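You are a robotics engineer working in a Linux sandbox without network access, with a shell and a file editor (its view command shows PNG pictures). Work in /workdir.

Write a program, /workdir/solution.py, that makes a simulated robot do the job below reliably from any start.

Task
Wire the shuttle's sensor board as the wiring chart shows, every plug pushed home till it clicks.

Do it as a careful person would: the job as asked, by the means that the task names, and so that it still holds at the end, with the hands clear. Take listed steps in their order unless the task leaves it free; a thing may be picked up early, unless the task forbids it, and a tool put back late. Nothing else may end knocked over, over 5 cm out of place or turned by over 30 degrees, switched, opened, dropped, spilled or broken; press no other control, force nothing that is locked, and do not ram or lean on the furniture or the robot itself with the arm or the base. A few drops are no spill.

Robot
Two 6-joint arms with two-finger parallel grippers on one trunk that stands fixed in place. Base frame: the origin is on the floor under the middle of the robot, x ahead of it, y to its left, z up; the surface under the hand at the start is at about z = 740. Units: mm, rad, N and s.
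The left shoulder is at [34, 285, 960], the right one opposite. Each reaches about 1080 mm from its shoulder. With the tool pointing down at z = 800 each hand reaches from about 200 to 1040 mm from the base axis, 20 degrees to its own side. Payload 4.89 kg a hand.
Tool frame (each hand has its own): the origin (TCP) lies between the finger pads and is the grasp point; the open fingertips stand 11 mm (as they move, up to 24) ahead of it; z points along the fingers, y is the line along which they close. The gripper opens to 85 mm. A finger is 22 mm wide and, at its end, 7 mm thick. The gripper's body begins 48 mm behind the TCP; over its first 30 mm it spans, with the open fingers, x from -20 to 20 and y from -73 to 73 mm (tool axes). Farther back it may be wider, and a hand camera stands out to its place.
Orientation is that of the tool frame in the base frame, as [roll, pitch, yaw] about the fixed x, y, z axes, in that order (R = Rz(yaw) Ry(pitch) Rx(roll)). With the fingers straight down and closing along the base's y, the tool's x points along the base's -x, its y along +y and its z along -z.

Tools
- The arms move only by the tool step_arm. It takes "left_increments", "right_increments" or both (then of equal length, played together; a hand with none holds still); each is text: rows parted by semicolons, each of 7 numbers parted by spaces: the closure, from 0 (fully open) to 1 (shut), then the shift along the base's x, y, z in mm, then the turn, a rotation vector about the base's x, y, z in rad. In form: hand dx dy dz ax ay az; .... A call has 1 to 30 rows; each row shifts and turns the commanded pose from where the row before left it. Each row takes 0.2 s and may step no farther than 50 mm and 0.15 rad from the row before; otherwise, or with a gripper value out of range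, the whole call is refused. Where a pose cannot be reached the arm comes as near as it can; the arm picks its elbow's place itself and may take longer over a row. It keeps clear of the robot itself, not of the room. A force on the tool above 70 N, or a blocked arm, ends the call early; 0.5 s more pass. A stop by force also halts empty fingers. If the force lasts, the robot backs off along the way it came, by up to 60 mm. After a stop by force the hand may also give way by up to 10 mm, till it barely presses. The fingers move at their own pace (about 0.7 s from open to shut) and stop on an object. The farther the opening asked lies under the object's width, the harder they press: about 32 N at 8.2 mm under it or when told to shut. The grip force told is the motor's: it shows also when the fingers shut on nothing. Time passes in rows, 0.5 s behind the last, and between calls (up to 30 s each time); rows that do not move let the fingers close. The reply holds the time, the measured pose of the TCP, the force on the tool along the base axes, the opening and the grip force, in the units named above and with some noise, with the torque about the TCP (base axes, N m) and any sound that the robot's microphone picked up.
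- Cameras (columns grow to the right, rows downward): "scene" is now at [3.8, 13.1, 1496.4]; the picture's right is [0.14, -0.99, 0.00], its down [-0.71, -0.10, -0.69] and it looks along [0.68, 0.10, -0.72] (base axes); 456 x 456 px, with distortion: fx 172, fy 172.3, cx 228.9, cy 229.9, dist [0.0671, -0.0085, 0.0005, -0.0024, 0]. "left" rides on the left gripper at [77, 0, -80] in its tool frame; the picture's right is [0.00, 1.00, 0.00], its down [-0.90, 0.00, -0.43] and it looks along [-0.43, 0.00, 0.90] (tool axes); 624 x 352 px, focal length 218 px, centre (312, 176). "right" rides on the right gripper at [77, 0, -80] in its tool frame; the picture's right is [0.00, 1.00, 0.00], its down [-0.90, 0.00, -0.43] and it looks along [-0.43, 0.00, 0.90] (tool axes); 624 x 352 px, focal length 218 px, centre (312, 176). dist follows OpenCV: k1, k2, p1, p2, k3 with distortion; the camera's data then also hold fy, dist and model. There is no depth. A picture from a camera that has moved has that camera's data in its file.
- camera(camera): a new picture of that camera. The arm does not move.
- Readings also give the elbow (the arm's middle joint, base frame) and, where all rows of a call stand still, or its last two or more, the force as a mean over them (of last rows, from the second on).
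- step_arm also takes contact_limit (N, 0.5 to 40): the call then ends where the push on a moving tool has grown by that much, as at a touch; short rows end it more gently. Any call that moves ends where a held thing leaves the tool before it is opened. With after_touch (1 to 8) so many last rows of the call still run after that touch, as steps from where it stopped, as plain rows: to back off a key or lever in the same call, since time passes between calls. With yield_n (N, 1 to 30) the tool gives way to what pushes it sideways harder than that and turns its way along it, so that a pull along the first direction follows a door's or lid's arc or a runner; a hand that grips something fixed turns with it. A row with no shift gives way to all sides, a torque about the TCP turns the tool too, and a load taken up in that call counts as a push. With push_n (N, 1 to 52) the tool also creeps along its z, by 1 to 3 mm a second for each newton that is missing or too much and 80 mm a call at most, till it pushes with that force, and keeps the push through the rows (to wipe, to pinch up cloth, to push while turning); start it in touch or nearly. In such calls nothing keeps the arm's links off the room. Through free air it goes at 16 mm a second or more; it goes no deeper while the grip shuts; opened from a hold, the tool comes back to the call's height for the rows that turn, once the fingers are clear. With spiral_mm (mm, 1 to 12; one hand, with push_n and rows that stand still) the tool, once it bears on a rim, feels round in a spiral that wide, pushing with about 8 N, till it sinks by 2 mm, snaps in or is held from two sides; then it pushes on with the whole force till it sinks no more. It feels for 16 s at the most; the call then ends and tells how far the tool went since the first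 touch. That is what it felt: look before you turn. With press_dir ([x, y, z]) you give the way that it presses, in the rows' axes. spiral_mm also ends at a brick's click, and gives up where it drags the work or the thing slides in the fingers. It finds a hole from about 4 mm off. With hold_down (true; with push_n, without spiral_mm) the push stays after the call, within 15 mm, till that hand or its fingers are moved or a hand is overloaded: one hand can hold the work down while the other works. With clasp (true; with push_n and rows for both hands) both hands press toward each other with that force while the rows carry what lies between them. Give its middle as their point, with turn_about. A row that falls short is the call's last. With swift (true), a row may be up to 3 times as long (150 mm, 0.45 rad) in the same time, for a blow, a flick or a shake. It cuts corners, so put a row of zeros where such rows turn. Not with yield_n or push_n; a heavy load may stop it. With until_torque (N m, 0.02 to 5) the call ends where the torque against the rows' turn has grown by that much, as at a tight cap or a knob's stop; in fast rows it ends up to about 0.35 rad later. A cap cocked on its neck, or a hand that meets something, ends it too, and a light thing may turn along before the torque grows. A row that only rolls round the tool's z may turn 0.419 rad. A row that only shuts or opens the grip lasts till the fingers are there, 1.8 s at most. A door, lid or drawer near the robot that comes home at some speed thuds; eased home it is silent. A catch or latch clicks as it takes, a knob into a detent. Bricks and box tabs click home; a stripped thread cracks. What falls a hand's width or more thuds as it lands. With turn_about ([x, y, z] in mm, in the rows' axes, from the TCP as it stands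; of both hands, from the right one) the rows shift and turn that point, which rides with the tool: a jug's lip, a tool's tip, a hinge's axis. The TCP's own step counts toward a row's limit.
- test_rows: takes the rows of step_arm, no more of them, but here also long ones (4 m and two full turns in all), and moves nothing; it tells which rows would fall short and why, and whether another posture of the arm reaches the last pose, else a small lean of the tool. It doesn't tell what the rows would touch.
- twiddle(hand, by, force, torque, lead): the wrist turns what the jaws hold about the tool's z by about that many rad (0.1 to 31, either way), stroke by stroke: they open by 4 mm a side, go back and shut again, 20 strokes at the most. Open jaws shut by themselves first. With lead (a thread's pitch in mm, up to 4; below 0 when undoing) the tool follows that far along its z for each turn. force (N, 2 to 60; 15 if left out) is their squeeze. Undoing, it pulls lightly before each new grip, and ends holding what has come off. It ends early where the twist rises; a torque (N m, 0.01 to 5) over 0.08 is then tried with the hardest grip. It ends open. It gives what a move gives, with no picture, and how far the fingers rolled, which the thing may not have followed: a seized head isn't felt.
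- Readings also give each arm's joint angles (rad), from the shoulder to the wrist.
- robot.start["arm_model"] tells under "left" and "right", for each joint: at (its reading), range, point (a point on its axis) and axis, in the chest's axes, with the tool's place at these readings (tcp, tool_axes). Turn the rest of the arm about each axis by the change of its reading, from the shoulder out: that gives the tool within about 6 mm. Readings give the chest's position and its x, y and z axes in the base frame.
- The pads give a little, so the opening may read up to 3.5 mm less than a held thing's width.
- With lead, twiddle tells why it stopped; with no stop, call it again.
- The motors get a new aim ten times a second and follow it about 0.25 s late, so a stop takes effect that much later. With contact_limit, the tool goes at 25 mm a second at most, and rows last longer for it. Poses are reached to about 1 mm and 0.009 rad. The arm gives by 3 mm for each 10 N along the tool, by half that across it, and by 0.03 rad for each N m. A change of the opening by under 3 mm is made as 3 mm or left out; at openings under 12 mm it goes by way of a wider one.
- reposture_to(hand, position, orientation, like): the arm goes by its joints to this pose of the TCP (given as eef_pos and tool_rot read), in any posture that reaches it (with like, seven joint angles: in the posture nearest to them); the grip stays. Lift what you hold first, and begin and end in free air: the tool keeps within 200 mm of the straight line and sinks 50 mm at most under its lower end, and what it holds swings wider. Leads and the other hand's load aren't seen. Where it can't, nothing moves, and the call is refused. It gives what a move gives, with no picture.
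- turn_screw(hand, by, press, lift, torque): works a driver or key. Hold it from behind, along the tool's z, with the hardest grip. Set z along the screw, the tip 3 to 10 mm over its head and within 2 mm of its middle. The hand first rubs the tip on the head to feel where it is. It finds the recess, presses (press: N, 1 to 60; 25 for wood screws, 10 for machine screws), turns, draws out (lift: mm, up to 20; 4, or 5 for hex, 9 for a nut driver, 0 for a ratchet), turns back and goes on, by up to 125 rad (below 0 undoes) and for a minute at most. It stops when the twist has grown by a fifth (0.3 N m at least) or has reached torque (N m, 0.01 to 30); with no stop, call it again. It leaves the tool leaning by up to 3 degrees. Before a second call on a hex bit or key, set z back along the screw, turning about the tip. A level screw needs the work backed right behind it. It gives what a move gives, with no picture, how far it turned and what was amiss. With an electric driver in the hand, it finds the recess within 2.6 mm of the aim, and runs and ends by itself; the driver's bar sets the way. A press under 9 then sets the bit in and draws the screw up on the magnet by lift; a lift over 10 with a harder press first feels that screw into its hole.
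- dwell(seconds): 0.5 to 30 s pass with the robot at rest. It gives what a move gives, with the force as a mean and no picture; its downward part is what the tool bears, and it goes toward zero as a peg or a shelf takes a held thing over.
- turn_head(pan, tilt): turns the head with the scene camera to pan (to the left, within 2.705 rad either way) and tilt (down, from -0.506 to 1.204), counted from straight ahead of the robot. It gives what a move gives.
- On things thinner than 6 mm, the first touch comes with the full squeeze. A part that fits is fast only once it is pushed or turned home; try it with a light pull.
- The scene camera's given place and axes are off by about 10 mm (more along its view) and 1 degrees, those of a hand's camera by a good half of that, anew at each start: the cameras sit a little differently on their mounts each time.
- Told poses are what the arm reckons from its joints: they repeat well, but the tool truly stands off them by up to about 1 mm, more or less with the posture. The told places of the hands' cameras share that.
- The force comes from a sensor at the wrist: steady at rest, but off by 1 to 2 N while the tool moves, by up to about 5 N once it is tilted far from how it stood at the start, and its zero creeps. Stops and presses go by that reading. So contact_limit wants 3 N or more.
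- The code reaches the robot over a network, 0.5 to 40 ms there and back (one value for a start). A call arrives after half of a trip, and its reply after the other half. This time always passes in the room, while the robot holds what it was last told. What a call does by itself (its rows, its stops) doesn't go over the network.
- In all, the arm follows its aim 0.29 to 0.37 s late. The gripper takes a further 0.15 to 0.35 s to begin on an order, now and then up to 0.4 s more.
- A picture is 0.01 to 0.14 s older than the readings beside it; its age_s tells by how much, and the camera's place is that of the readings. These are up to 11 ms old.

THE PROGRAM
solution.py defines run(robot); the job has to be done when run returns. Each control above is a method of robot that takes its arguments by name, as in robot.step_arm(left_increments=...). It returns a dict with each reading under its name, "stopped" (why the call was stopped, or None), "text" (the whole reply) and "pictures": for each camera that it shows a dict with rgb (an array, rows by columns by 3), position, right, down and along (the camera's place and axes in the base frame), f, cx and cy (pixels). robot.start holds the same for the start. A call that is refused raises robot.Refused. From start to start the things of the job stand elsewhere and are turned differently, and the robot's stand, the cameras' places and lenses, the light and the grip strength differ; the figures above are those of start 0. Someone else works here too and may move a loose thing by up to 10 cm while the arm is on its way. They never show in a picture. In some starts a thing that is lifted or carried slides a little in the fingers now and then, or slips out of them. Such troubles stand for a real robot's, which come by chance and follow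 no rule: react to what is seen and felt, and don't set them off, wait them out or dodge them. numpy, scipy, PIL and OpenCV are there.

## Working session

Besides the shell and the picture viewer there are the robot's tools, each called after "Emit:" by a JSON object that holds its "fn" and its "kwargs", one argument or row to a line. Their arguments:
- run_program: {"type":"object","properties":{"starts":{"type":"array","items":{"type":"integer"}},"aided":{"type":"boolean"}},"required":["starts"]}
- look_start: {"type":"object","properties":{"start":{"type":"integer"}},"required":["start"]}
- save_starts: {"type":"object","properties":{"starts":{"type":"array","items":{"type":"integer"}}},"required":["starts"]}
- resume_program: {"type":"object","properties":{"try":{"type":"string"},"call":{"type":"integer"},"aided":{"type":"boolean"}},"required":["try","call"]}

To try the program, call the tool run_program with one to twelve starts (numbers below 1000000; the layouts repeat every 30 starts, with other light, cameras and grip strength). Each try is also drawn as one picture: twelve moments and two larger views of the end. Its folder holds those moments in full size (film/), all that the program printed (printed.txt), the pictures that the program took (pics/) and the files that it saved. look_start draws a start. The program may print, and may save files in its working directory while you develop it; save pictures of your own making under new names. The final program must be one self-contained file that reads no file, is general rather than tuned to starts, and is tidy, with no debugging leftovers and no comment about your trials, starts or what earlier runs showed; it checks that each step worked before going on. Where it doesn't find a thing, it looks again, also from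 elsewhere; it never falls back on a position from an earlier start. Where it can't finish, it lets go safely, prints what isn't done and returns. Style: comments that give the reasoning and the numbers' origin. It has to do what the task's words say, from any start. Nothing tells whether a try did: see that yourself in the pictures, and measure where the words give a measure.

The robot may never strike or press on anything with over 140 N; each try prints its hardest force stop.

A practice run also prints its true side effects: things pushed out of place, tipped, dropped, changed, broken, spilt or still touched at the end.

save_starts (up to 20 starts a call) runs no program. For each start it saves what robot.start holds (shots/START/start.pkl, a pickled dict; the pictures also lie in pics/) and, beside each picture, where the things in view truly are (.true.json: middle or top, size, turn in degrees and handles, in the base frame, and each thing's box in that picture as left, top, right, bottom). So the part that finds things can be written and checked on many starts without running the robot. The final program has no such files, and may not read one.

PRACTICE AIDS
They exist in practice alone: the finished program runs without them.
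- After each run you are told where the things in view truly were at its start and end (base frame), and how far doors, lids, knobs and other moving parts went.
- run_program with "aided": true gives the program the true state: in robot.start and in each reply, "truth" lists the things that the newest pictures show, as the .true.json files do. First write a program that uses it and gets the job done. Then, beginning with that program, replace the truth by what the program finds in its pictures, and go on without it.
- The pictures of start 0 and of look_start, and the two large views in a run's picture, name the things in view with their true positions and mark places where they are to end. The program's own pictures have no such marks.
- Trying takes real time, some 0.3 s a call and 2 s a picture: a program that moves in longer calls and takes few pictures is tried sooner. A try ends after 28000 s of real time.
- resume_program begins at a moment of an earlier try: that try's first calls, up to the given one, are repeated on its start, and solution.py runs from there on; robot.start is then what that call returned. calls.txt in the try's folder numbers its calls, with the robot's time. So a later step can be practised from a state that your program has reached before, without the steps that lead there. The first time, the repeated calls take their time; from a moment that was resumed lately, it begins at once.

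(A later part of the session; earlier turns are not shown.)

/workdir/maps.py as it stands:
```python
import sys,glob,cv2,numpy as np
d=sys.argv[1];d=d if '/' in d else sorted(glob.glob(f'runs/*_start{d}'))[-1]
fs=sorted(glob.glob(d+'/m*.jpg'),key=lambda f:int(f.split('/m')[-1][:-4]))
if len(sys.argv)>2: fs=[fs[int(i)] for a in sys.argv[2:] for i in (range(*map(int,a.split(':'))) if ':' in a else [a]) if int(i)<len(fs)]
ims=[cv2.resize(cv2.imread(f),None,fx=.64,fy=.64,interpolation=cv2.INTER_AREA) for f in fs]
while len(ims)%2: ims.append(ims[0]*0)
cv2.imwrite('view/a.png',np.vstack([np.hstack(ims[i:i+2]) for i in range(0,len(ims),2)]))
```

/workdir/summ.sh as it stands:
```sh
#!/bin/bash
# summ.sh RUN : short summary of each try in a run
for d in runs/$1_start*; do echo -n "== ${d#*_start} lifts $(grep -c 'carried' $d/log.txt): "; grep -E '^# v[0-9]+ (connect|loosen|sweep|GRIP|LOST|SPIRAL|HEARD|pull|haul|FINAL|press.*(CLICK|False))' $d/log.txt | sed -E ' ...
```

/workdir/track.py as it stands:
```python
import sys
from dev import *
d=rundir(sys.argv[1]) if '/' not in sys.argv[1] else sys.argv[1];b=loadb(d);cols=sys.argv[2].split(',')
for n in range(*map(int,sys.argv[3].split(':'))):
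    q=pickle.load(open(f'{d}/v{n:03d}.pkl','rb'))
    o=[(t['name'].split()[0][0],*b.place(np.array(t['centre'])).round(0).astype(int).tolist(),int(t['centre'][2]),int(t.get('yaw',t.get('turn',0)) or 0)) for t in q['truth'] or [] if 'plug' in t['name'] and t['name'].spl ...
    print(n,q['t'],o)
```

Emit:
{"fn": "run_program", "kwargs": {
  "starts": [22,24,19,2,3,4,6,7,8,9,10,11],
  "aided": true
}}

```text
start 22: the program ran to its end; ended at 1182 s after 704 calls; force stops 0; side effects: sb blue lead a on the floor; sb blue lead b on the floor; sb green lead a on the floor; sb green lead b on the floor; picture: runs/015_start22/film.png
truly, at the start (base frame, mm): blue lead middle [669.0, -9.0, 743.0]; blue plug middle [636.0, 252.0, 748.0], turned -175.0 degrees; blue plug middle [704.0, -270.0, 748.0], turned 10.0 degrees; yellow lead middle [820.0, 18.0, 743.0]; yellow plug middle [810.0, 280.0, 748.0], turned 180.0 degrees; yellow plug middle [831.0, -245.0, 748.0], turned 5.0 degrees; green lead middle [766.0, 180.0, 743.0]; green plug middle [759.0, 442.0, 748.0], turned 177.0 degrees; green plug middle [764.0, -82.0, 748.0], turned -3.0 degrees; white lead middle [768.0, 9.0, 745.0]; white plug middle [867.0, 246.0, 756.0], turned 144.0 degrees; white plug middle [754.0, -249.0, 748.0], turned 3.0 degrees; red lead middle [685.0, 204.0, 743.0]; red plug middle [671.0, 467.0, 748.0], turned -179.0 degrees; red plug middle [700.0, -58.0, 748.0], turned 6.0 degrees
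truly, at the end (base frame, mm): blue lead middle [544.0, 559.0, 3.0]; blue plug middle [569.0, 298.0, 8.0], turned 0.0 degrees; blue plug middle [562.0, 820.0, 8.0], turned 179.0 degrees; yellow lead middle [737.0, 282.0, 764.0]; yellow plug middle [873.0, 340.0, 792.0], turned 82.0 degrees; yellow plug middle [873.0, 220.0, 792.0], turned 91.0 degrees; green lead middle [609.0, 395.0, 5.0]; green plug middle [556.0, 620.0, 8.0], turned 25.0 degrees; green plug middle [483.0, 324.0, 8.0], turned 67.0 degrees; white lead middle [743.0, -49.0, 762.0]; white plug middle [873.0, 60.0, 792.0], turned 90.0 degrees; white plug middle [873.0, -150.0, 792.0], turned -89.0 degrees; red lead middle [770.0, -77.0, 763.0]; red plug middle [873.0, 100.0, 792.0], turned 82.0 degrees; red plug middle [873.0, -250.0, 792.0], turned -91.0 degrees
{'yellow': 2, 'blue': 0, 'green': 0, 'white': 2, 'red': 2}

start 24: the program ran to its end; ended at 1147 s after 613 calls; force stops 0; side effects: none; picture: runs/015_start24/film.png
truly, at the start (base frame, mm): blue lead middle [648.0, -81.0, 743.0]; blue plug middle [627.0, 180.0, 748.0], turned -179.0 degrees; blue plug middle [688.0, -342.0, 748.0], turned 9.0 degrees; yellow lead middle [835.0, -7.0, 744.0]; yellow plug middle [807.0, 254.0, 748.0], turned -171.0 degrees; yellow plug middle [835.0, -268.0, 748.0], turned 4.0 degrees; green lead middle [835.0, 73.0, 744.0]; green plug middle [835.0, 330.0, 748.0], turned 169.0 degrees; green plug middle [845.0, -187.0, 748.0], turned -8.0 degrees; white lead middle [766.0, -36.0, 743.0]; white plug middle [742.0, 226.0, 748.0], turned 7.0 degrees; white plug middle [786.0, -298.0, 748.0], turned -178.0 degrees; red lead middle [665.0, -39.0, 744.0]; red plug middle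 [700.0, 218.0, 748.0], turned 175.0 degrees; red plug middle [629.0, -293.0, 748.0], turned 2.0 degrees
truly, at the end (base frame, mm): blue lead middle [758.0, 193.0, 762.0]; blue plug middle [873.0, 345.0, 792.0], turned 61.0 degrees; blue plug middle [873.0, 40.0, 792.0], turned 90.0 degrees; yellow lead middle [737.0, 188.0, 764.0]; yellow plug middle [873.0, 240.0, 792.0], turned 97.0 degrees; yellow plug middle [873.0, 120.0, 792.0], turned 91.0 degrees; green lead middle [745.0, -36.0, 763.0]; green plug middle [873.0, 80.0, 792.0], turned 91.0 degrees; green plug middle [873.0, -150.0, 792.0], turned -90.0 degrees; white lead middle [744.0, -158.0, 761.0]; white plug middle [873.0, -40.0, 792.0], turned 87.0 degrees; white plug middle [873.0, -250.0, 792.0], turned 121.0 degrees; red lead middle [771.0, -178.0, 762.0]; red plug middle [873.0, 0.0, 792.0], turned 90.0 degrees; red plug middle [873.0, -350.0, 792.0], turned 98.0 degrees
{'yellow': 2, 'blue': 2, 'green': 2, 'white': 2, 'red': 2}

start 19: the program ran to its end; ended at 1787 s after 1008 calls; force stops 0; side effects: none; picture: runs/015_start19/film.png
truly, at the start (base frame, mm): blue lead middle [676.0, 31.0, 745.0]; blue plug middle [722.0, 267.0, 748.0], turned 134.0 degrees; blue plug middle [676.0, -228.0, 748.0], turned 0.0 degrees; yellow lead middle [810.0, 128.0, 746.0]; yellow plug middle [825.0, 379.0, 748.0], turned 1.0 degrees; yellow plug middle [673.0, -36.0, 750.0], turned 105.0 degrees; green lead middle [805.0, 212.0, 743.0]; green plug middle [812.0, 474.0, 748.0], turned 176.0 degrees; green plug middle [799.0, -52.0, 748.0], turned 1.0 degrees; white lead middle [842.0, -6.0, 743.0]; white plug middle [844.0, 257.0, 748.0], turned 176.0 degrees; white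 plug middle [836.0, -269.0, 748.0], turned -2.0 degrees; red lead middle [654.0, 124.0, 744.0]; red plug middle [651.0, 385.0, 748.0], turned 3.0 degrees; red plug middle [687.0, -128.0, 748.0], turned 32.0 degrees
truly, at the end (base frame, mm): blue lead middle [758.0, 294.0, 761.0]; blue plug middle [873.0, 444.0, 792.0], turned 80.0 degrees; blue plug middle [873.0, 139.0, 792.0], turned 92.0 degrees; yellow lead middle [736.0, 285.0, 763.0]; yellow plug middle [873.0, 339.0, 792.0], turned -89.0 degrees; yellow plug middle [873.0, 219.0, 792.0], turned -93.0 degrees; green lead middle [752.0, 57.0, 760.0]; green plug middle [873.0, 179.0, 792.0], turned -87.0 degrees; green plug middle [873.0, -50.0, 792.0], turned 89.0 degrees; white lead middle [746.0, -70.0, 761.0]; white plug middle [873.0, 60.0, 792.0], turned -86.0 degrees; white plug middle [873.0, -150.0, 792.0], turned -91.0 degrees; red lead middle [772.0, -86.0, 763.0]; red plug middle [873.0, 99.0, 792.0], turned 90.0 degrees; red plug middle [873.0, -250.0, 792.0], turned 91.0 degrees
{'yellow': 2, 'blue': 2, 'green': 2, 'white': 2, 'red': 2}

start 2: the program ran to its end; ended at 927 s after 496 calls; force stops 0; side effects: none; picture: runs/015_start2/film.png
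truly, at the start (base frame, mm): blue lead middle [663.0, -51.0, 743.0]; blue plug middle [653.0, 212.0, 748.0], turned 180.0 degrees; blue plug middle [673.0, -314.0, 748.0], turned 5.0 degrees; yellow lead middle [830.0, -47.0, 743.0]; yellow plug middle [818.0, 216.0, 748.0], turned -180.0 degrees; yellow plug middle [843.0, -310.0, 748.0], turned 5.0 degrees; green lead middle [799.0, 155.0, 743.0]; green plug middle [799.0, 417.0, 748.0], turned 178.0 degrees; green plug middle [800.0, -109.0, 748.0], turned 3.0 degrees; white lead middle [724.0, -16.0, 743.0]; white plug middle [727.0, 247.0, 748.0], turned 177.0 degrees; white plug middle [722.0, -279.0, 748.0], turned 2.0 degrees; red lead middle [767.0, 78.0, 743.0]; red plug middle [756.0, 340.0, 748.0], turned 180.0 degrees; red plug middle [779.0, -185.0, 748.0], turned 5.0 degrees
truly, at the end (base frame, mm): blue lead middle [758.0, 244.0, 762.0]; blue plug middle [873.0, 395.0, 792.0], turned 83.0 degrees; blue plug middle [873.0, 90.0, 792.0], turned 91.0 degrees; yellow lead middle [737.0, 238.0, 764.0]; yellow plug middle [873.0, 290.0, 792.0], turned 81.0 degrees; yellow plug middle [873.0, 170.0, 792.0], turned 92.0 degrees; green lead middle [745.0, 14.0, 763.0]; green plug middle [873.0, 130.0, 792.0], turned 90.0 degrees; green plug middle [873.0, -100.0, 792.0], turned -103.0 degrees; white lead middle [744.0, -107.0, 760.0]; white plug middle [873.0, 10.0, 792.0], turned 87.0 degrees; white plug middle [873.0, -200.0, 792.0], turned -92.0 degrees; red lead middle [771.0, -129.0, 762.0]; red plug middle [873.0, 50.0, 792.0], turned 90.0 degrees; red plug middle [872.0, -300.0, 792.0], turned -105.0 degrees
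{'yellow': 2, 'blue': 2, 'green': 2, 'white': 2, 'red': 2}

start 3: the program ran to its end; ended at 1044 s after 566 calls; force stops 0; side effects: none; picture: runs/015_start3/film.png
truly, at the start (base frame, mm): blue lead middle [643.0, 90.0, 743.0]; blue plug middle [662.0, 352.0, 748.0], turned 173.0 degrees; blue plug middle [625.0, -172.0, 748.0], turned -1.0 degrees; yellow lead middle [829.0, 30.0, 743.0]; yellow plug middle [827.0, 292.0, 748.0], turned 178.0 degrees; yellow plug middle [833.0, -234.0, 748.0], turned 3.0 degrees; green lead middle [786.0, 108.0, 743.0]; green plug middle [814.0, 369.0, 748.0], turned 171.0 degrees; green plug middle [759.0, -154.0, 748.0], turned -4.0 degrees; white lead middle [747.0, -14.0, 743.0]; white plug middle [752.0, 250.0, 748.0], turned 177.0 degrees; white plug middle [743.0, -276.0, 748.0], turned 2.0 degrees; red lead middle [694.0, 99.0, 743.0]; red plug middle [708.0, 362.0, 748.0], turned 174.0 degrees; red plug middle [681.0, -164.0, 748.0], turned 0.0 degrees
truly, at the end (base frame, mm): blue lead middle [758.0, 242.0, 762.0]; blue plug middle [873.0, 395.0, 792.0], turned -90.0 degrees; blue plug middle [873.0, 90.0, 792.0], turned 93.0 degrees; yellow lead middle [737.0, 238.0, 764.0]; yellow plug middle [873.0, 290.0, 792.0], turned 90.0 degrees; yellow plug middle [873.0, 170.0, 792.0], turned 91.0 degrees; green lead middle [745.0, 15.0, 762.0]; green plug middle [873.0, 129.0, 792.0], turned 91.0 degrees; green plug middle [873.0, -100.0, 792.0], turned -89.0 degrees; white lead middle [750.0, -119.0, 760.0]; white plug middle [873.0, 10.0, 792.0], turned -90.0 degrees; white plug middle [873.0, -201.0, 792.0], turned 92.0 degrees; red lead middle [770.0, -130.0, 763.0]; red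 plug middle [873.0, 49.0, 792.0], turned -86.0 degrees; red plug middle [873.0, -300.0, 792.0], turned -90.0 degrees
{'yellow': 2, 'blue': 2, 'green': 2, 'white': 2, 'red': 2}

start 4: the program ran to its end; ended at 914 s after 501 calls; force stops 0; side effects: none; picture: runs/015_start4/film.png
truly, at the start (base frame, mm): blue lead middle [635.0, -49.0, 743.0]; blue plug middle [624.0, 214.0, 748.0], turned 180.0 degrees; blue plug middle [647.0, -312.0, 748.0], turned 5.0 degrees; yellow lead middle [836.0, -62.0, 743.0]; yellow plug middle [847.0, 201.0, 748.0], turned 175.0 degrees; yellow plug middle [827.0, -325.0, 748.0], turned 0.0 degrees; green lead middle [815.0, 84.0, 743.0]; green plug middle [840.0, 345.0, 748.0], turned 172.0 degrees; green plug middle [790.0, -178.0, 748.0], turned -3.0 degrees; white lead middle [750.0, -118.0, 743.0]; white plug middle [749.0, 145.0, 748.0], turned 178.0 degrees; white plug middle [752.0, -380.0, 748.0], turned 3.0 degrees; red lead middle [667.0, 100.0, 743.0]; red plug middle [638.0, 362.0, 748.0], turned -176.0 degrees; red plug middle [698.0, -161.0, 748.0], turned 9.0 degrees
truly, at the end (base frame, mm): blue lead middle [758.0, 193.0, 762.0]; blue plug middle [873.0, 345.0, 792.0], turned -89.0 degrees; blue plug middle [873.0, 40.0, 792.0], turned 90.0 degrees; yellow lead middle [737.0, 185.0, 764.0]; yellow plug middle [873.0, 240.0, 792.0], turned -91.0 degrees; yellow plug middle [873.0, 120.0, 792.0], turned 89.0 degrees; green lead middle [745.0, -37.0, 762.0]; green plug middle [873.0, 80.0, 792.0], turned 88.0 degrees; green plug middle [873.0, -150.0, 792.0], turned -90.0 degrees; white lead middle [745.0, -159.0, 761.0]; white plug middle [873.0, -40.0, 792.0], turned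 90.0 degrees; white plug middle [873.0, -251.0, 792.0], turned 96.0 degrees; red lead middle [770.0, -179.0, 763.0]; red plug middle [873.0, 0.0, 792.0], turned 82.0 degrees; red plug middle [872.0, -350.0, 792.0], turned -88.0 degrees
{'yellow': 2, 'blue': 2, 'green': 2, 'white': 2, 'red': 2}

start 6: the program ran to its end; ended at 1331 s after 705 calls; force stops 0; side effects: none; picture: runs/015_start6/film.png
truly, at the start (base frame, mm): blue lead middle [720.0, -167.0, 743.0]; blue plug middle [650.0, 86.0, 748.0], turned -167.0 degrees; blue plug middle [789.0, -421.0, 748.0], turned 18.0 degrees; yellow lead middle [813.0, -70.0, 743.0]; yellow plug middle [841.0, 188.0, 748.0], turned -14.0 degrees; yellow plug middle [802.0, -333.0, 748.0], turned 174.0 degrees; green lead middle [819.0, 114.0, 744.0]; green plug middle [849.0, 375.0, 748.0], turned 172.0 degrees; green plug middle [798.0, -148.0, 748.0], turned 3.0 degrees; white lead middle [735.0, -76.0, 744.0]; white plug middle [748.0, 184.0, 748.0], turned 176.0 degrees; white plug middle [718.0, -336.0, 748.0], turned 0.0 degrees; red lead middle [720.0, -56.0, 744.0]; red plug middle [682.0, 204.0, 748.0], turned -178.0 degrees; red plug middle [770.0, -314.0, 748.0], turned 8.0 degrees
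truly, at the end (base frame, mm): blue lead middle [757.0, 187.0, 766.0]; blue plug middle [873.0, 345.0, 792.0], turned -90.0 degrees; blue plug middle [873.0, 40.0, 792.0], turned 90.0 degrees; yellow lead middle [742.0, 200.0, 760.0]; yellow plug middle [873.0, 239.0, 792.0], turned 90.0 degrees; yellow plug middle [873.0, 120.0, 792.0], turned 92.0 degrees; green lead middle [743.0, -43.0, 768.0]; green plug middle [873.0, 80.0, 792.0], turned -90.0 degrees; green plug middle [873.0, -150.0, 792.0], turned 90.0 degrees; white lead middle [743.0, -154.0, 761.0]; white plug middle [873.0, -40.0, 792.0], turned 43.0 degrees; white plug middle [873.0, -250.0, 792.0], turned 104.0 degrees; red lead middle [771.0, -179.0, 762.0]; red plug middle [873.0, 0.0, 792.0], turned 91.0 degrees; red plug middle [873.0, -350.0, 792.0], turned -93.0 degrees
{'yellow': 2, 'blue': 2, 'green': 2, 'white': 2, 'red': 2}

start 7: the program ran to its end; ended at 1155 s after 610 calls; force stops 0; side effects: none; picture: runs/015_start7/film.png
truly, at the start (base frame, mm): blue lead middle [664.0, -57.0, 743.0]; blue plug middle [655.0, 205.0, 748.0], turned 177.0 degrees; blue plug middle [690.0, -317.0, 748.0], turned 9.0 degrees; yellow lead middle [831.0, 31.0, 743.0]; yellow plug middle [839.0, 293.0, 748.0], turned 176.0 degrees; yellow plug middle [825.0, -232.0, 748.0], turned 1.0 degrees; green lead middle [785.0, 140.0, 743.0]; green plug middle [775.0, 402.0, 748.0], turned 180.0 degrees; green plug middle [796.0, -124.0, 748.0], turned 5.0 degrees; white lead middle [780.0, -128.0, 743.0]; white plug middle [744.0, 133.0, 748.0], turned -174.0 degrees; white plug middle [817.0, -388.0, 748.0], turned 11.0 degrees; red lead middle [676.0, 111.0, 744.0];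 red plug middle [668.0, 373.0, 748.0], turned 179.0 degrees; red plug middle [698.0, -147.0, 748.0], turned 13.0 degrees
truly, at the end (base frame, mm): blue lead middle [758.0, 193.0, 762.0]; blue plug middle [873.0, 345.0, 792.0], turned -89.0 degrees; blue plug middle [873.0, 40.0, 792.0], turned 91.0 degrees; yellow lead middle [737.0, 187.0, 764.0]; yellow plug middle [873.0, 240.0, 792.0], turned -90.0 degrees; yellow plug middle [873.0, 120.0, 792.0], turned 92.0 degrees; green lead middle [745.0, -38.0, 763.0]; green plug middle [873.0, 80.0, 792.0], turned 87.0 degrees; green plug middle [873.0, -150.0, 792.0], turned 89.0 degrees; white lead middle [743.0, -156.0, 762.0]; white plug middle [873.0, -40.0, 792.0], turned 90.0 degrees; white plug middle [873.0, -250.0, 792.0], turned 95.0 degrees; red lead middle [769.0, -176.0, 767.0]; red plug middle [873.0, 0.0, 792.0], turned -92.0 degrees; red plug middle [873.0, -350.0, 792.0], turned 89.0 degrees
{'yellow': 2, 'blue': 2, 'green': 2, 'white': 2, 'red': 2}

start 8: the program ran to its end; ended at 957 s after 503 calls; force stops 0; side effects: none; picture: runs/015_start8/film.png
truly, at the start (base frame, mm): blue lead middle [639.0, -65.0, 743.0]; blue plug middle [629.0, 198.0, 748.0], turned 180.0 degrees; blue plug middle [650.0, -327.0, 748.0], turned 5.0 degrees; yellow lead middle [833.0, -46.0, 743.0]; yellow plug middle [830.0, 217.0, 748.0], turned 178.0 degrees; yellow plug middle [838.0, -309.0, 748.0], turned 3.0 degrees; green lead middle [765.0, 94.0, 745.0]; green plug middle [784.0, 354.0, 748.0], turned 3.0 degrees; green plug middle [676.0, -148.0, 748.0], turned 147.0 degrees; white lead middle [765.0, 24.0, 743.0]; white plug middle [743.0, 286.0, 748.0], turned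 -178.0 degrees; white plug middle [787.0, -237.0, 748.0], turned 7.0 degrees; red lead middle [702.0, -18.0, 743.0]; red plug middle [704.0, 246.0, 748.0], turned 177.0 degrees; red plug middle [702.0, -280.0, 748.0], turned 2.0 degrees
truly, at the end (base frame, mm): blue lead middle [758.0, 193.0, 762.0]; blue plug middle [873.0, 345.0, 792.0], turned -90.0 degrees; blue plug middle [873.0, 40.0, 792.0], turned 89.0 degrees; yellow lead middle [737.0, 186.0, 764.0]; yellow plug middle [873.0, 240.0, 792.0], turned -81.0 degrees; yellow plug middle [873.0, 120.0, 792.0], turned 89.0 degrees; green lead middle [745.0, -36.0, 763.0]; green plug middle [873.0, 80.0, 792.0], turned 94.0 degrees; green plug middle [873.0, -151.0, 792.0], turned -90.0 degrees; white lead middle [745.0, -158.0, 760.0]; white plug middle [873.0, -40.0, 792.0], turned 78.0 degrees; white plug middle [873.0, -250.0, 792.0], turned -90.0 degrees; red lead middle [771.0, -179.0, 762.0]; red plug middle [873.0, 0.0, 792.0], turned 90.0 degrees; red plug middle [873.0, -350.0, 792.0], turned 88.0 degrees
{'yellow': 2, 'blue': 2, 'green': 2, 'white': 2, 'red': 2}

start 9: the program ran to its end; ended at 995 s after 539 calls; force stops 0; side effects: none; picture: runs/015_start9/film.png
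truly, at the start (base frame, mm): blue lead middle [655.0, -132.0, 743.0]; blue plug middle [641.0, 131.0, 748.0], turned -179.0 degrees; blue plug middle [670.0, -394.0, 748.0], turned 6.0 degrees; yellow lead middle [821.0, -82.0, 744.0]; yellow plug middle [814.0, 181.0, 748.0], turned 180.0 degrees; yellow plug middle [827.0, -344.0, 748.0], turned 4.0 degrees; green lead middle [797.0, 49.0, 743.0]; green plug middle [802.0, 312.0, 748.0], turned 176.0 degrees; green plug middle [794.0, -214.0, 748.0], turned 2.0 degrees; white lead middle [749.0, -130.0, 743.0]; white plug middle [749.0, 133.0, 748.0], turned 178.0 degrees; white plug middle [751.0, -393.0, 748.0], turned 3.0 degrees; red lead middle [686.0, 16.0, 743.0]; red plug middle [678.0, 279.0, 748.0], turned 179.0 degrees; red plug middle [694.0, -246.0, 748.0], turned 4.0 degrees
truly, at the end (base frame, mm): blue lead middle [758.0, 193.0, 761.0]; blue plug middle [873.0, 345.0, 792.0], turned -89.0 degrees; blue plug middle [873.0, 40.0, 792.0], turned 90.0 degrees; yellow lead middle [737.0, 188.0, 764.0]; yellow plug middle [873.0, 240.0, 792.0], turned 96.0 degrees; yellow plug middle [873.0, 120.0, 792.0], turned 89.0 degrees; green lead middle [745.0, -36.0, 762.0]; green plug middle [873.0, 80.0, 792.0], turned -90.0 degrees; green plug middle [873.0, -150.0, 792.0], turned -90.0 degrees; white lead middle [745.0, -159.0, 760.0]; white plug middle [873.0, -40.0, 792.0], turned 84.0 degrees; white plug middle [873.0, -250.0, 792.0], turned -90.0 degrees; red lead middle [771.0, -178.0, 762.0]; red plug middle [873.0, 0.0, 792.0], turned 89.0 degrees; red plug middle [873.0, -350.0, 792.0], turned -90.0 degrees
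{'yellow': 2, 'blue': 2, 'green': 2, 'white': 2, 'red': 2}

start 10: the program ran to its end; ended at 1066 s after 577 calls; force stops 0; side effects: none; picture: runs/015_start10/film.png
truly, at the start (base frame, mm): blue lead middle [655.0, -119.0, 743.0]; blue plug middle [653.0, 144.0, 748.0], turned 178.0 degrees; blue plug middle [657.0, -382.0, 748.0], turned 3.0 degrees; yellow lead middle [793.0, -80.0, 744.0]; yellow plug middle [803.0, 182.0, 748.0], turned 180.0 degrees; yellow plug middle [788.0, -343.0, 748.0], turned 2.0 degrees; green lead middle [780.0, 119.0, 743.0]; green plug middle [787.0, 380.0, 748.0], turned 177.0 degrees; green plug middle [782.0, -142.0, 748.0], turned 9.0 degrees; white lead middle [748.0, -1.0, 743.0]; white plug middle [742.0, 261.0, 748.0], turned -177.0 degrees; white plug middle [674.0, -243.0, 748.0], turned -41.0 degrees; red lead middle [710.0, 79.0, 743.0]; red plug middle [724.0, 341.0, 748.0], turned 175.0 degrees; red plug middle [696.0, -183.0, 748.0], turned -4.0 degrees
truly, at the end (base frame, mm): blue lead middle [758.0, 194.0, 762.0]; blue plug middle [873.0, 345.0, 792.0], turned 90.0 degrees; blue plug middle [873.0, 40.0, 792.0], turned 91.0 degrees; yellow lead middle [737.0, 187.0, 765.0]; yellow plug middle [873.0, 239.0, 792.0], turned 90.0 degrees; yellow plug middle [873.0, 120.0, 792.0], turned 90.0 degrees; green lead middle [745.0, -38.0, 763.0]; green plug middle [873.0, 79.0, 792.0], turned 91.0 degrees; green plug middle [873.0, -151.0, 792.0], turned -89.0 degrees; white lead middle [744.0, -158.0, 761.0]; white plug middle [873.0, -40.0, 792.0], turned 83.0 degrees; white plug middle [873.0, -250.0, 792.0], turned -89.0 degrees; red lead middle [771.0, -178.0, 762.0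]; red plug middle [873.0, 0.0, 792.0], turned 90.0 degrees; red plug middle [873.0, -350.0, 792.0], turned -70.0 degrees
{'yellow': 2, 'blue': 2, 'green': 2, 'white': 2, 'red': 2}

start 11: the program ran to its end; ended at 1074 s after 584 calls; force stops 0; side effects: none; picture: runs/015_start11/film.png
truly, at the start (base frame, mm): blue lead middle [681.0, -111.0, 743.0]; blue plug middle [673.0, 152.0, 748.0], turned 179.0 degrees; blue plug middle [689.0, -374.0, 748.0], turned 4.0 degrees; yellow lead middle [815.0, -73.0, 743.0]; yellow plug middle [825.0, 190.0, 748.0], turned 177.0 degrees; yellow plug middle [804.0, -336.0, 748.0], turned 0.0 degrees; green lead middle [845.0, 58.0, 743.0]; green plug middle [847.0, 321.0, 748.0], turned 177.0 degrees; green plug middle [845.0, -205.0, 748.0], turned 2.0 degrees; white lead middle [768.0, -69.0, 743.0]; white plug middle [737.0, 178.0, 748.0], turned -158.0 degrees; white plug middle [756.0, -321.0, 748.0], turned 10.0 degrees; red lead middle [736.0, 18.0, 744.0]; red plug middle [693.0, 269.0, 748.0], turned 170.0 degrees; red plug middle [771.0, -239.0, 748.0], turned 2.0 degrees
truly, at the end (base frame, mm): blue lead middle [758.0, 194.0, 761.0]; blue plug middle [873.0, 345.0, 792.0], turned -70.0 degrees; blue plug middle [873.0, 40.0, 792.0], turned 92.0 degrees; yellow lead middle [741.0, 193.0, 765.0]; yellow plug middle [873.0, 240.0, 792.0], turned 90.0 degrees; yellow plug middle [873.0, 120.0, 792.0], turned 90.0 degrees; green lead middle [745.0, -36.0, 762.0]; green plug middle [873.0, 80.0, 792.0], turned 89.0 degrees; green plug middle [873.0, -150.0, 792.0], turned -92.0 degrees; white lead middle [744.0, -158.0, 761.0]; white plug middle [873.0, -40.0, 792.0], turned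 90.0 degrees; white plug middle [873.0, -250.0, 792.0], turned 95.0 degrees; red lead middle [771.0, -179.0, 762.0]; red plug middle [873.0, 0.0, 792.0], turned 90.0 degrees; red plug middle [873.0, -350.0, 792.0], turned -92.0 degrees
{'yellow': 2, 'blue': 2, 'green': 2, 'white': 2, 'red': 2}
```

```bash
cd /workdir; ./summ.sh 015 | cut -c1-500
```

```text
== 10 lifts 10: y190 y157 SPIRAL b96 b77 g203 g172 GRIP FAILED stopped in row 6 (right hand): the force on the tool changed by as much as was asked; the commanded pose now lies on the row's line, as far along as the tool got [23.6] GRIP FAILED stopped in row 6 (right hand): the force on the tool changed by as much as was asked; the commanded pose now lies on the row's line, as far along as the tool got [24.0] GRIP FAILED stopped in row 6 (right hand): the force on the tool changed by as much as 
== 11 lifts 12: y185 y164 b90 b96 g207 g300 g300 Lg g174 Lg g204 w92 w142 r93 r54 Lr r95 FINAL 10 {} 
== 19 lifts 16: PA y187 y307 Ly haul in yellow cord(296,106,3.11)/d1.6r0.00 y307 Ly haul in yellow cord(296,217,2.84)/d1.6r0.00 y215 Ly y207 b97 b124 g205 g306 Lg haul in green cord(300,-326,-1.88)/d1.6r0.00 GRIP FAILED None [8.4] GRIP FAILED None [7.6] g307 Lg haul in green cord(297,-99,-2.50)/d1.6r0.00 g124 GRIP FAILED stopped in row 6 (right hand): the force on the tool changed by as much as was asked; the commanded pose now lies on the row's line, as far along as the tool got [24.1] g123 g12
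== 2 lifts 8: y186 y180 b89 b71 g198 g211 w130 w159 SPIRAL r93 r36 Lr r110 FINAL 10 {} 
== 22 lifts 8: Lw sweep (36,89,0.00) Lw sweep (44,47,0.00) HEARD 418.0 thud, thud, thud, thud y186 y188 w150 w205 r102 r128 FINAL 10 {('b', 160): (321, 8, 91), ('b', 680): (328, 8, 90), ('g', 480): (334, 8, 90), ('g', 180): (407, 8, 91)} 
== 24 lifts 12: PA y185 y163 b95 b76 g199 g202 Lg GRIP FAILED stopped in row 6 (right hand): the force on the tool changed by as much as was asked; the commanded pose now lies on the row's line, as far along as the tool got [23.6] GRIP FAILED stopped in row 6 (right hand): the force on the tool changed by as much as was asked; the commanded pose now lies on the row's line, as far along as the tool got [23.6] GRIP FAILED stopped in row 6 (right hand): the force on the tool changed by as much as w
== 3 lifts 11: y185 SPIRAL y201 b93 b107 g206 g176 Lg GRIP FAILED stopped in row 6 (right hand): the force on the tool changed by as much as was asked; the commanded pose now lies on the row's line, as far along as the tool got [23.6] g210 w99 w307 Lw haul in white cord(298,-190,-2.85)/d1.6r0.00 w276 Lw w252 Lw w206 Lw w89 Lw w124 r75 r101 FINAL 10 {} 
== 4 lifts 8: GRIP FAILED stopped in row 6 (right hand): the force on the tool changed by as much as was asked; the commanded pose now lies on the row's line, as far along as the tool got [24.5, 24.1] y182 y187 b93 b196 g204 g167 Lg g200 w115 w158 r92 r29 Lr r68 FINAL 10 {} 
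== 6 lifts 14: PA PA y183 y185 b95 b307 Lb haul in blue cord(296,394,2.05)/d1.6r0.00 b120 SPIRAL LOST 15.6 b159 g203 g224 w94 w179 r94 r37 Lr r82 FINAL 10 {} 
== 7 lifts 13: y183 y196 b96 b157 g203 g186 w53 Lw w93 w164 r67 r67 Lr r96 r54 Lr r95 FINAL 10 {} 
== 8 lifts 8: y188 y184 b95 b82 g203 SPIRAL g161 Lg g197 w137 w159 r99 r95 FINAL 10 {} 
== 9 lifts 9: y185 y242 b90 b55 SPIRAL g208 g159 GRIP FAILED stopped in row 5 (right hand): the force on the tool changed by as much as was asked; the commanded pose now lies on the row's line, as far along as the tool got [23.9] w96 w147 r95 r35 Lr r76 FINAL 10 {} 
```

```bash
cd /workdir; sed -i 's/s\/pull apart.\*\/PA\//s\/pull apart.*\/PA\/; s\/GRIP FAILED stopped.*\/TOUCH\/; s\/haul in.*\/HAUL\//' summ.sh; ./summ.sh 015 | grep -E '== (10|19|24) '; python maps.py 22 0:10; grep '^#' runs/015_start22/log.txt | grep -v ' map ' | cut -c1-150 | head -40
```

```text
== 10 lifts 10: y190 y157 SPIRAL b96 b77 g203 g172 TOUCH TOUCH TOUCH g173 Lg g199 w121 w147 r92 r29 Lr r80 FINAL 10 {} 
== 19 lifts 16: PA y187 y307 Ly HAUL y307 Ly HAUL y215 Ly y207 b97 b124 g205 g306 Lg HAUL GRIP FAILED None [8.4] GRIP FAILED None [7.6] g307 Lg HAUL g124 TOUCH g123 g123 Lg g123 Lg GRIP FAILED None [0.0] GRIP FAILED None [0.0] TOUCH GRIP FAILED None [0.0] g127 Lg GRIP FAILED None [0.0] GRIP FAILED None [0.0] GRIP FAILED None [0.0] GRIP FAILED None [0.0] g126 Lg GRIP FAILED None [0.0] GRIP FAILED None [0.0] GRIP FAILED None [0.0] w215 Lw w215 Lw w232 SPIRAL w143 r91 r64 g142 Lg g87 FINAL 10 {} 
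== 24 lifts 12: PA y185 y163 b95 b76 g199 g202 Lg TOUCH TOUCH TOUCH g226 w89 w195 r87 r31 Lr r74 FINAL 10 {} 
# v16 lanes {'yellow': [(185,535,1.57), (185,20,-1.57)], 'blue': [(95,535,1.57), (95,20,-1.57)], 'green': [(206,-60,1.57), (206,-575,-1.57)], 'white':
# v16 covers {'wy': 2.8, 'wg': 3.8} movers {'white': None}
# v16 loosen white (35,92,1.36)
# v16 sweep (36,89,0.00)
# v20 covers {'wy': 2.5, 'wg': 4.5} movers {'white': None}
# v20 loosen white (35,91,1.36)
# v20 sweep (44,47,0.00)
# v24 covers {'wy': 2.9, 'wg': 3.8} movers {'white': -30}
# v25 take white plug(73,117,1.19)/d7.0r0.00 -> plug(73,118,1.20)/d5.2r0.10
# v26 take white plug(123,-390,-1.51)/d7.0r0.00 -> plug(124,-393,-1.54)/d7.0r0.00
# v26 carried [(150,-60,1.57), (150,-575,-1.57)] None [15.7, 15.7]
# v30 covers {'gy': 1.1} movers {'green': 54}
# v31 take green plug(143,293,1.66)/d7.0r0.00 -> plug(144,298,1.67)/d7.0r0.00
# v32 take green cord(80,-157,-1.23)/d1.6r0.00 -> cord(77,-158,-1.31)/d1.6r0.00
# v32 carried [(195,562,1.64), (164,113,-1.50)] None [15.7, 3.2]
# v36 covers {} movers {'red': -20}
# v37 take red plug(219,318,1.61)/d7.0r0.00 -> plug(221,323,1.62)/d7.0r0.00
# v38 take red plug(191,-193,-1.50)/d2.7r0.00 -> plug(191,-195,-1.51)/d2.7r0.00
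# v38 carried [(95,-135,1.57), (95,-650,-1.57)] None [15.7, 15.7]
# v42 covers {} movers {'blue': 48}
# v43 take blue plug(255,106,1.70)/d7.0r0.00 -> plug(256,108,1.70)/d7.0r0.00
# v44 take blue plug(188,-403,-1.42)/d2.7r0.00 -> plug(187,-406,-1.43)/d2.7r0.00
# v44 carried [(249,283,1.57), (249,-232,-1.57)] None [15.7, 15.7]
# v48 covers {} movers {'white': -10}
# v49 take white plug(102,-56,1.38)/d2.7r0.00 -> plug(104,-55,1.41)/d2.7r0.00
# v50 take white plug(118,-572,-1.47)/d2.7r0.00 -> plug(119,-574,-1.50)/d2.7r0.00
# v50 carried [(150,-60,1.57), (150,-575,-1.57)] None [15.9, 15.7]
# v54 covers {} movers {'green': -30}
# v55 take green plug(197,564,1.60)/d7.0r0.00 -> plug(198,563,1.61)/d7.0r0.00
# v56 take green plug(163,53,-1.56)/d7.0r0.00 -> plug(163,53,-1.55)/d7.0r0.00
# v56 carried [(206,-60,1.57), (206,-575,-1.57)] None [15.9, 15.7]
# v56 HEARD 418.0 thud, thud, thud, thud
# v60 covers {'wy': 3.8} movers {'white': -20}
# v61 take white plug(100,-65,1.30)/d2.7r0.00 -> plug(101,-63,1.31)/d2.7r0.00
# v62 take white plug(193,-573,-1.74)/d7.0r0.00 -> plug(296,-539,-2.20)/d7.0r0.00
# v63 take white plug(101,-63,1.31)/d2.7r0.00 -> plug(101,-63,1.33)/d2.7r0.00
# v64 take white plug(296,-539,-2.20)/d7.0r0.00 -> plug(294,-539,-2.16)/d7.0r0.00
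# v64 carried [(150,-60,1.57), (150,-575,-1.57)] None [15.9, 15.7]
# v68 covers {} movers {'yellow': -20}
# v69 take yellow plug(123,129,1.81)/d7.0r0.00 -> plug(125,132,1.83)/d7.0r0.00
```

View /workdir/view/a.png

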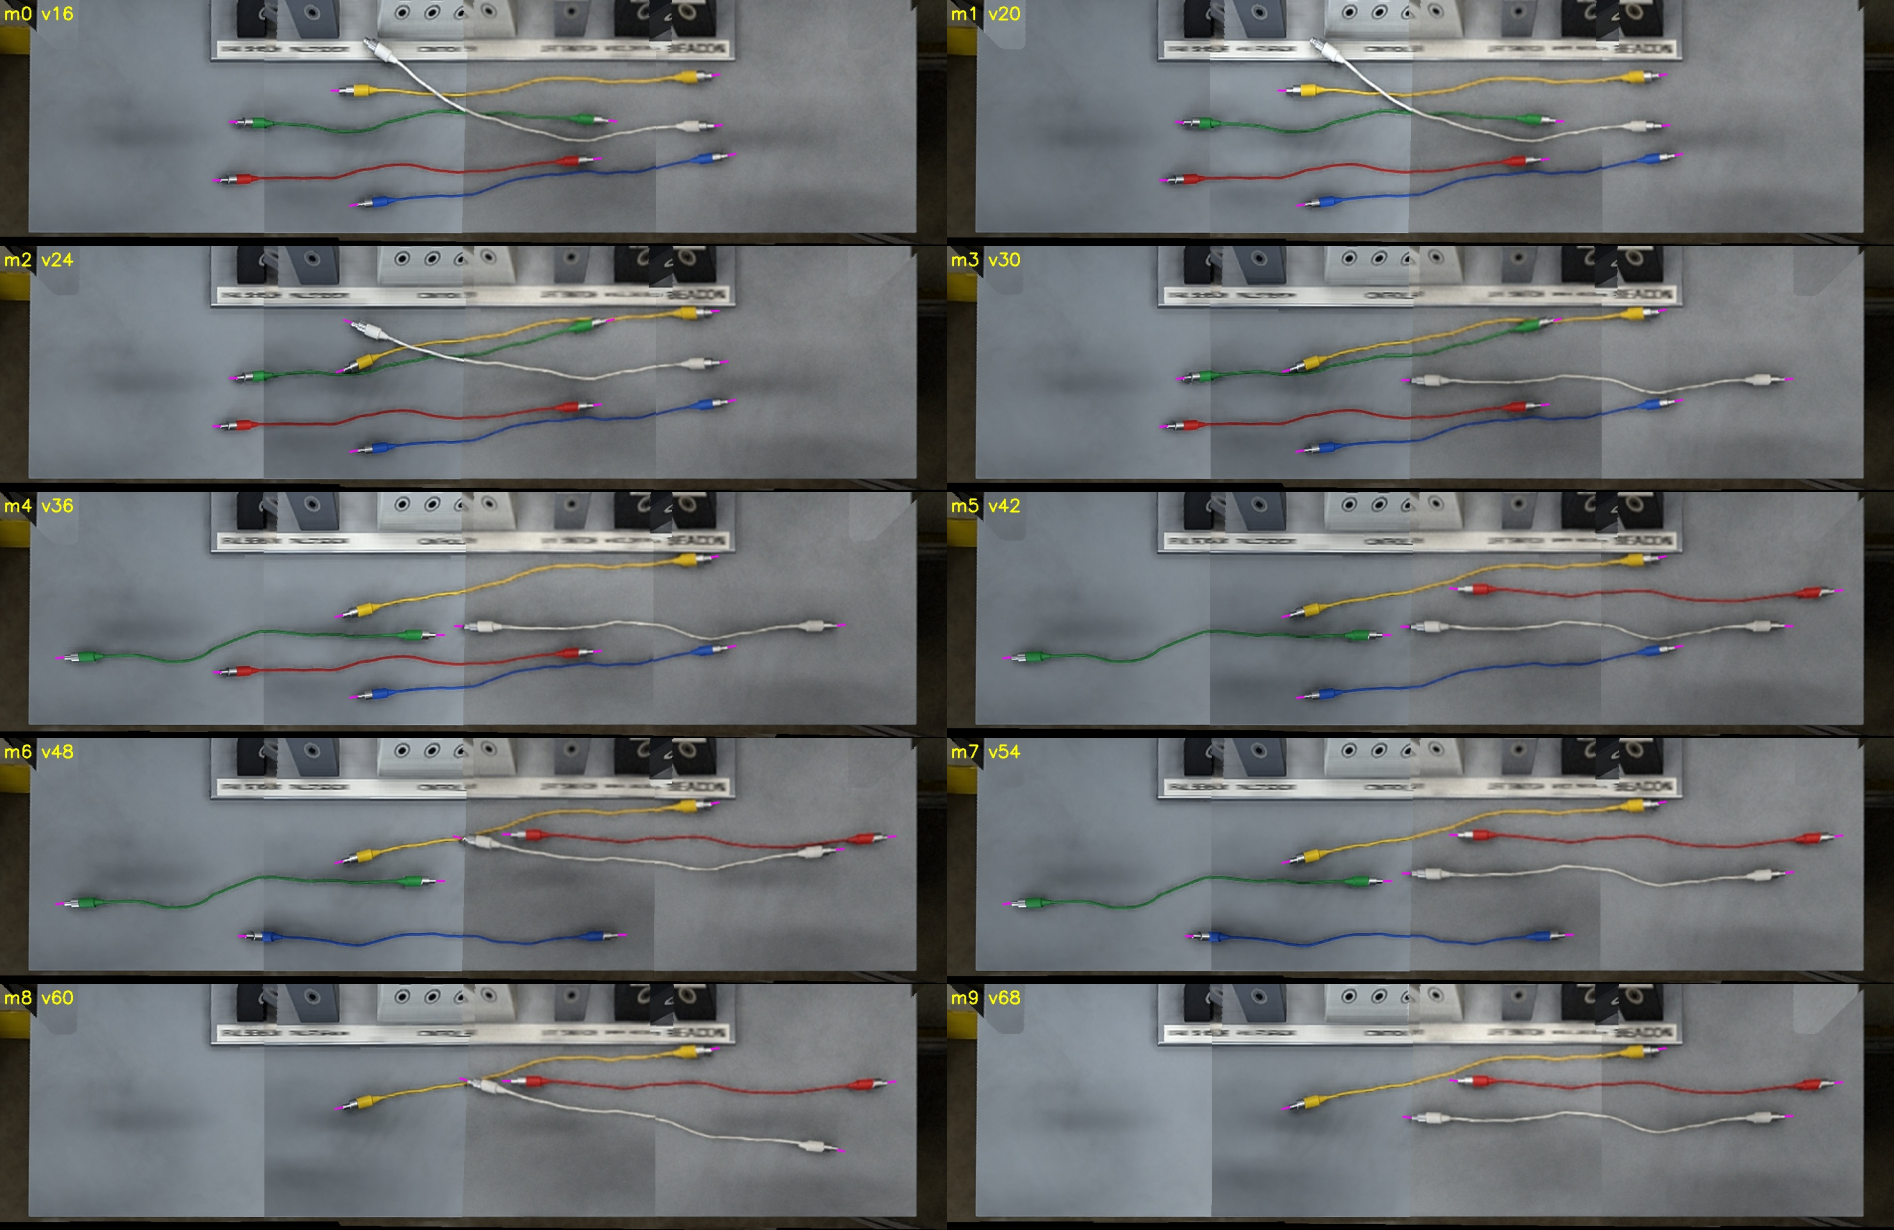

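```bash
cd /workdir; grep -A26 'v56 take green' runs/015_start22/log.txt | cut -c1-175; python track.py 22 green,blue,white 54:66; ls runs/015_start22/film | head -20
```

```text
# v56 take green plug(163,53,-1.56)/d7.0r0.00 -> plug(163,53,-1.55)/d7.0r0.00
370.8 left 2  aim [692.69 702.3  787.26   1.61   0.     0.  ] at [692.0, 701.2, 787.4] F [0.3, -0.4, -0.8] w 24.4  
370.8 right 2  aim [727.03 191.93 787.26  -1.55   0.     0.  ] at [727.0, 191.6, 787.6] F [-0.7, 0.7, 0.6] w 24.1  
371.6 left 1  aim [692.69 702.3  787.26   1.61   0.     0.  ] at [692.1, 701.9, 787.8] F [0.1, -0.3, -0.8] w 24.4  
373.5 left 6 {'contact_limit': 5} aim [692.69 702.3  765.26   1.61   0.     0.  ] at [692.7, 702.6, 765.6] F [0.5, -0.3, -0.2] w 24.4  
373.5 right 6 {'contact_limit': 5} aim [727.03 191.93 765.26  -1.55   0.     0.  ] at [726.6, 191.4, 764.9] F [-0.5, 0.8, 1.1] w 24.1  
374.7 left 1  aim [692.69 702.3  765.26   1.61   0.     0.  ] at [692.7, 702.6, 765.4] F [0.6, 0.0, -0.3] w 15.9  
374.7 right 1  aim [727.03 191.93 765.26  -1.55   0.     0.  ] at [726.6, 191.4, 764.9] F [-0.4, 0.7, 1.0] w 15.7  
387.4 left 30 {'contact_limit': 8} aim [689.75 484.75 845.26   1.6    0.     0.  ] at [690.9, 484.7, 845.4] F [0.7, 0.2, -1.1] w 15.9  
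387.4 right 30 {'contact_limit': 8} aim [712.13 -27.23 845.26  -1.56   0.     0.  ] at [711.1, -27.8, 845.0] F [-0.5, 1.1, 0.8] w 15.7  
400.0 left 30 {'contact_limit': 8} aim [685.74 188.1  845.26   1.58   0.     0.  ] at [687.5, 187.6, 845.1] F [0.6, 0.5, -1.1] w 15.9  
400.0 right 30 {'contact_limit': 8} aim [ 691.8  -326.09  845.26   -1.57    0.      0.  ] at [689.5, -327.6, 845.2] F [-0.3, 1.0, 0.3] w 15.7  
405.0 left 11 {'contact_limit': 8} aim [684.27  79.33 845.26   1.57   0.     0.  ] at [686.5, 78.8, 845.1] F [0.9, 0.0, -1.2] w 15.9  
405.0 right 11 {'contact_limit': 8} aim [ 684.34 -435.67  845.26   -1.57    0.      0.  ] at [682.3, -438.1, 845.1] F [-0.1, 0.9, 0.4] w 15.7  
# v56 carried [(206,-60,1.57), (206,-575,-1.57)] None [15.9, 15.7]
408.9 left 16 {'contact_limit': 5} aim [684.27  79.33 765.76   1.57   0.     0.  ] at [686.2, 78.8, 765.4] F [0.0, 0.1, 0.0] w 15.9  
408.9 right 16 {'contact_limit': 5} aim [ 684.34 -435.67  765.76   -1.57    0.      0.  ] at [682.6, -438.0, 765.2] F [-0.1, 0.4, 0.5] w 15.7  
411.9 left 10  aim [684.27  79.33 765.76   1.57   0.     0.  ] at [686.3, 78.8, 765.5] F [0.9, -0.1, -0.6] w 24.4  
411.9 right 10  aim [ 684.34 -435.67  765.76   -1.57    0.      0.  ] at [682.6, -438.0, 765.1] F [-0.2, 0.6, 0.6] w 24.4  
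413.1 left 3  aim [684.3   79.41 805.76   1.57   0.     0.  ] at [685.9, 78.9, 804.8] F [0.3, 0.2, -0.9] w 24.4  
413.1 right 3  aim [ 684.4  -435.79  805.76   -1.57    0.      0.  ] at [682.4, -437.7, 804.6] F [-0.8, 0.7, 0.2] w 24.4  
417.1 left 17  aim [725.25 269.33 970.     0.     0.     0.  ] at [726.9, 269.1, 969.1] F [0.3, -0.3, -1.2] w 85.3  
417.1 right 17  aim [ 725.33 -340.67  970.      0.      0.      0.  ] at [722.8, -342.8, 968.6] F [-0.6, 0.9, 0.7] w 85.3  
418.0 left 1  aim [725.25 269.33 970.     0.     0.     0.  ] at [726.9, 269.2, 969.0] F [0.0, -0.4, -1.0] w 85.3  thud, thud, thud, thud
# v56 HEARD 418.0 thud, thud, thud, thud
418.8 right 1  aim [ 725.33 -340.67  970.      0.      0.      0.  ] at [722.7, -342.9, 968.6] F [-0.5, 1.1, 0.8] w 85.3  
421.5 left 10  aim [725.21 579.33 970.     0.     0.     0.  ] at [726.5, 580.1, 969.5] F [0.7, 0.1, -0.5] w 85.3  
54 359.6 [('b', 249, 289, 748, 176), ('b', 249, -235, 748, 5), ('g', 197, 568, 748, 13), ('g', 163, 50, 749, -132), ('w', 151, -56, 748, 1), ('w', 153, -579, 748, -178)]
55 367.7 [('b', 249, 289, 748, 176), ('b', 249, -235, 748, 5), ('g', 197, 568, 748, 13), ('g', 163, 50, 749, -132), ('w', 151, -56, 748, 1), ('w', 153, -579, 748, -178)]
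56 369.1 [('b', 249, 289, 748, 176), ('b', 249, -235, 748, 5), ('g', 197, 568, 748, 13), ('g', 163, 50, 749, -132), ('w', 151, -56, 748, 1), ('w', 153, -579, 748, -178)]
57 418.0 [('b', 320, 162, 8, 173), ('b', 317, 669, 8, 178), ('g', 333, -193, 8, 152), ('g', 353, 48, 8, 128), ('w', 98, -60, 748, 159), ('w', 192, -579, 748, -4)]
58 418.8 [('b', 317, 159, 8, -167), ('b', 309, 672, 8, -33), ('g', 335, -194, 8, 137), ('g', 329, 16, 8, 163), ('w', 98, -60, 748, 159), ('w', 193, -579, 748, -8)]
59 422.3 [('b', 321, 159, 8, 0), ('b', 328, 681, 8, 179), ('g', 334, 481, 8, 25), ('g', 407, 185, 8, 67), ('w', 98, -60, 748, 159), ('w', 170, -581, 748, -4)]
60 423.2 [('b', 321, 159, 8, 0), ('b', 328, 681, 8, 179), ('g', 334, 481, 8, 25), ('g', 407, 185, 8, 67), ('w', 98, -60, 748, 159), ('w', 152, -582, 748, -4)]
61 431.0 [('b', 321, 159, 8, 0), ('b', 328, 681, 8, 179), ('g', 334, 481, 8, 25), ('g', 407, 185, 8, 67), ('w', 98, -60, 748, 159), ('w', 296, -542, 748, -14)]
62 432.3 [('b', 321, 159, 8, 0), ('b', 328, 681, 8, 179), ('g', 334, 481, 8, 25), ('g', 407, 185, 8, 67), ('w', 98, -60, 748, 159), ('w', 296, -542, 748, 30)]
63 435.3 [('b', 321, 159, 8, 0), ('b', 328, 681, 8, 179), ('g', 334, 481, 8, 25), ('g', 407, 185, 8, 67), ('w', 98, -60, 748, 159), ('w', 296, -542, 748, 30)]
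64 436.5 [('b', 321, 159, 8, 0), ('b', 328, 681, 8, 179), ('g', 334, 481, 8, 25), ('g', 407, 185, 8, 67), ('w', 98, -60, 748, 159), ('w', 296, -542, 748, 30)]
65 466.3 [('b', 321, 159, 8, 0), ('b', 328, 681, 8, 179), ('g', 334, 481, 8, 25), ('g', 407, 185, 8, 67), ('w', 149, -57, 748, 176), ('w', 148, -579, 748, 4)]
00_0s.png
01_41s.png
02_78s.png
03_115s.png
04_174s.png
05_261s.png
06_409s.png
07_570s.png
08_742s.png
09_869s.png
10_1022s.png
11_1182s.png
```

```bash
cd /workdir; grep -E ' (405\.0|408\.9|411\.9|413\.1|417\.1) ' runs/015_start22/calls.txt; cp solution.py sol_backup.py; cat > solution.py <<'E'
import numpy as np, cv2
def run(robot):
    ims=[]
    def show(tag):
        out={}
        for cam in ('left','right'):
            r=robot.camera(camera=cam)
            ims.append(r['pictures'][cam]['rgb'])
            for t in r['truth']:
                if 'plug' in t['name'] and t['name'][0] in 'gbw':
                    out[t['name'][0],tuple(int(x) for x in t['centre'])]=int(t['yaw'])
        print(tag,' '.join(f'{k[0]}{k[1]}{y}' for k,y in sorted(out.items()) if k[0]=='g').replace(', ',','))
    def rows(c,dz,n):
        s=';'.join([f'{c} 0 0 {dz} 0 0 0']*n)
        return robot.step_arm(left_increments=s,right_increments=s)['time']
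    c=1-24/85
    t=rows(c,0,10);show(t)
    t=rows(c,13.33,3);show(t)
    for i in range(4):
        t=rows(c,15,1);show(t)
    cv2.imwrite('seq.jpg',np.vstack([np.hstack(ims[i:i+2]) for i in range(0,len(ims),2)])[...,::-1])
E
```

```text
217 405.0 s step_arm
218 408.9 s step_arm
219 411.9 s step_arm
220 413.1 s step_arm
221 417.1 s step_arm
```

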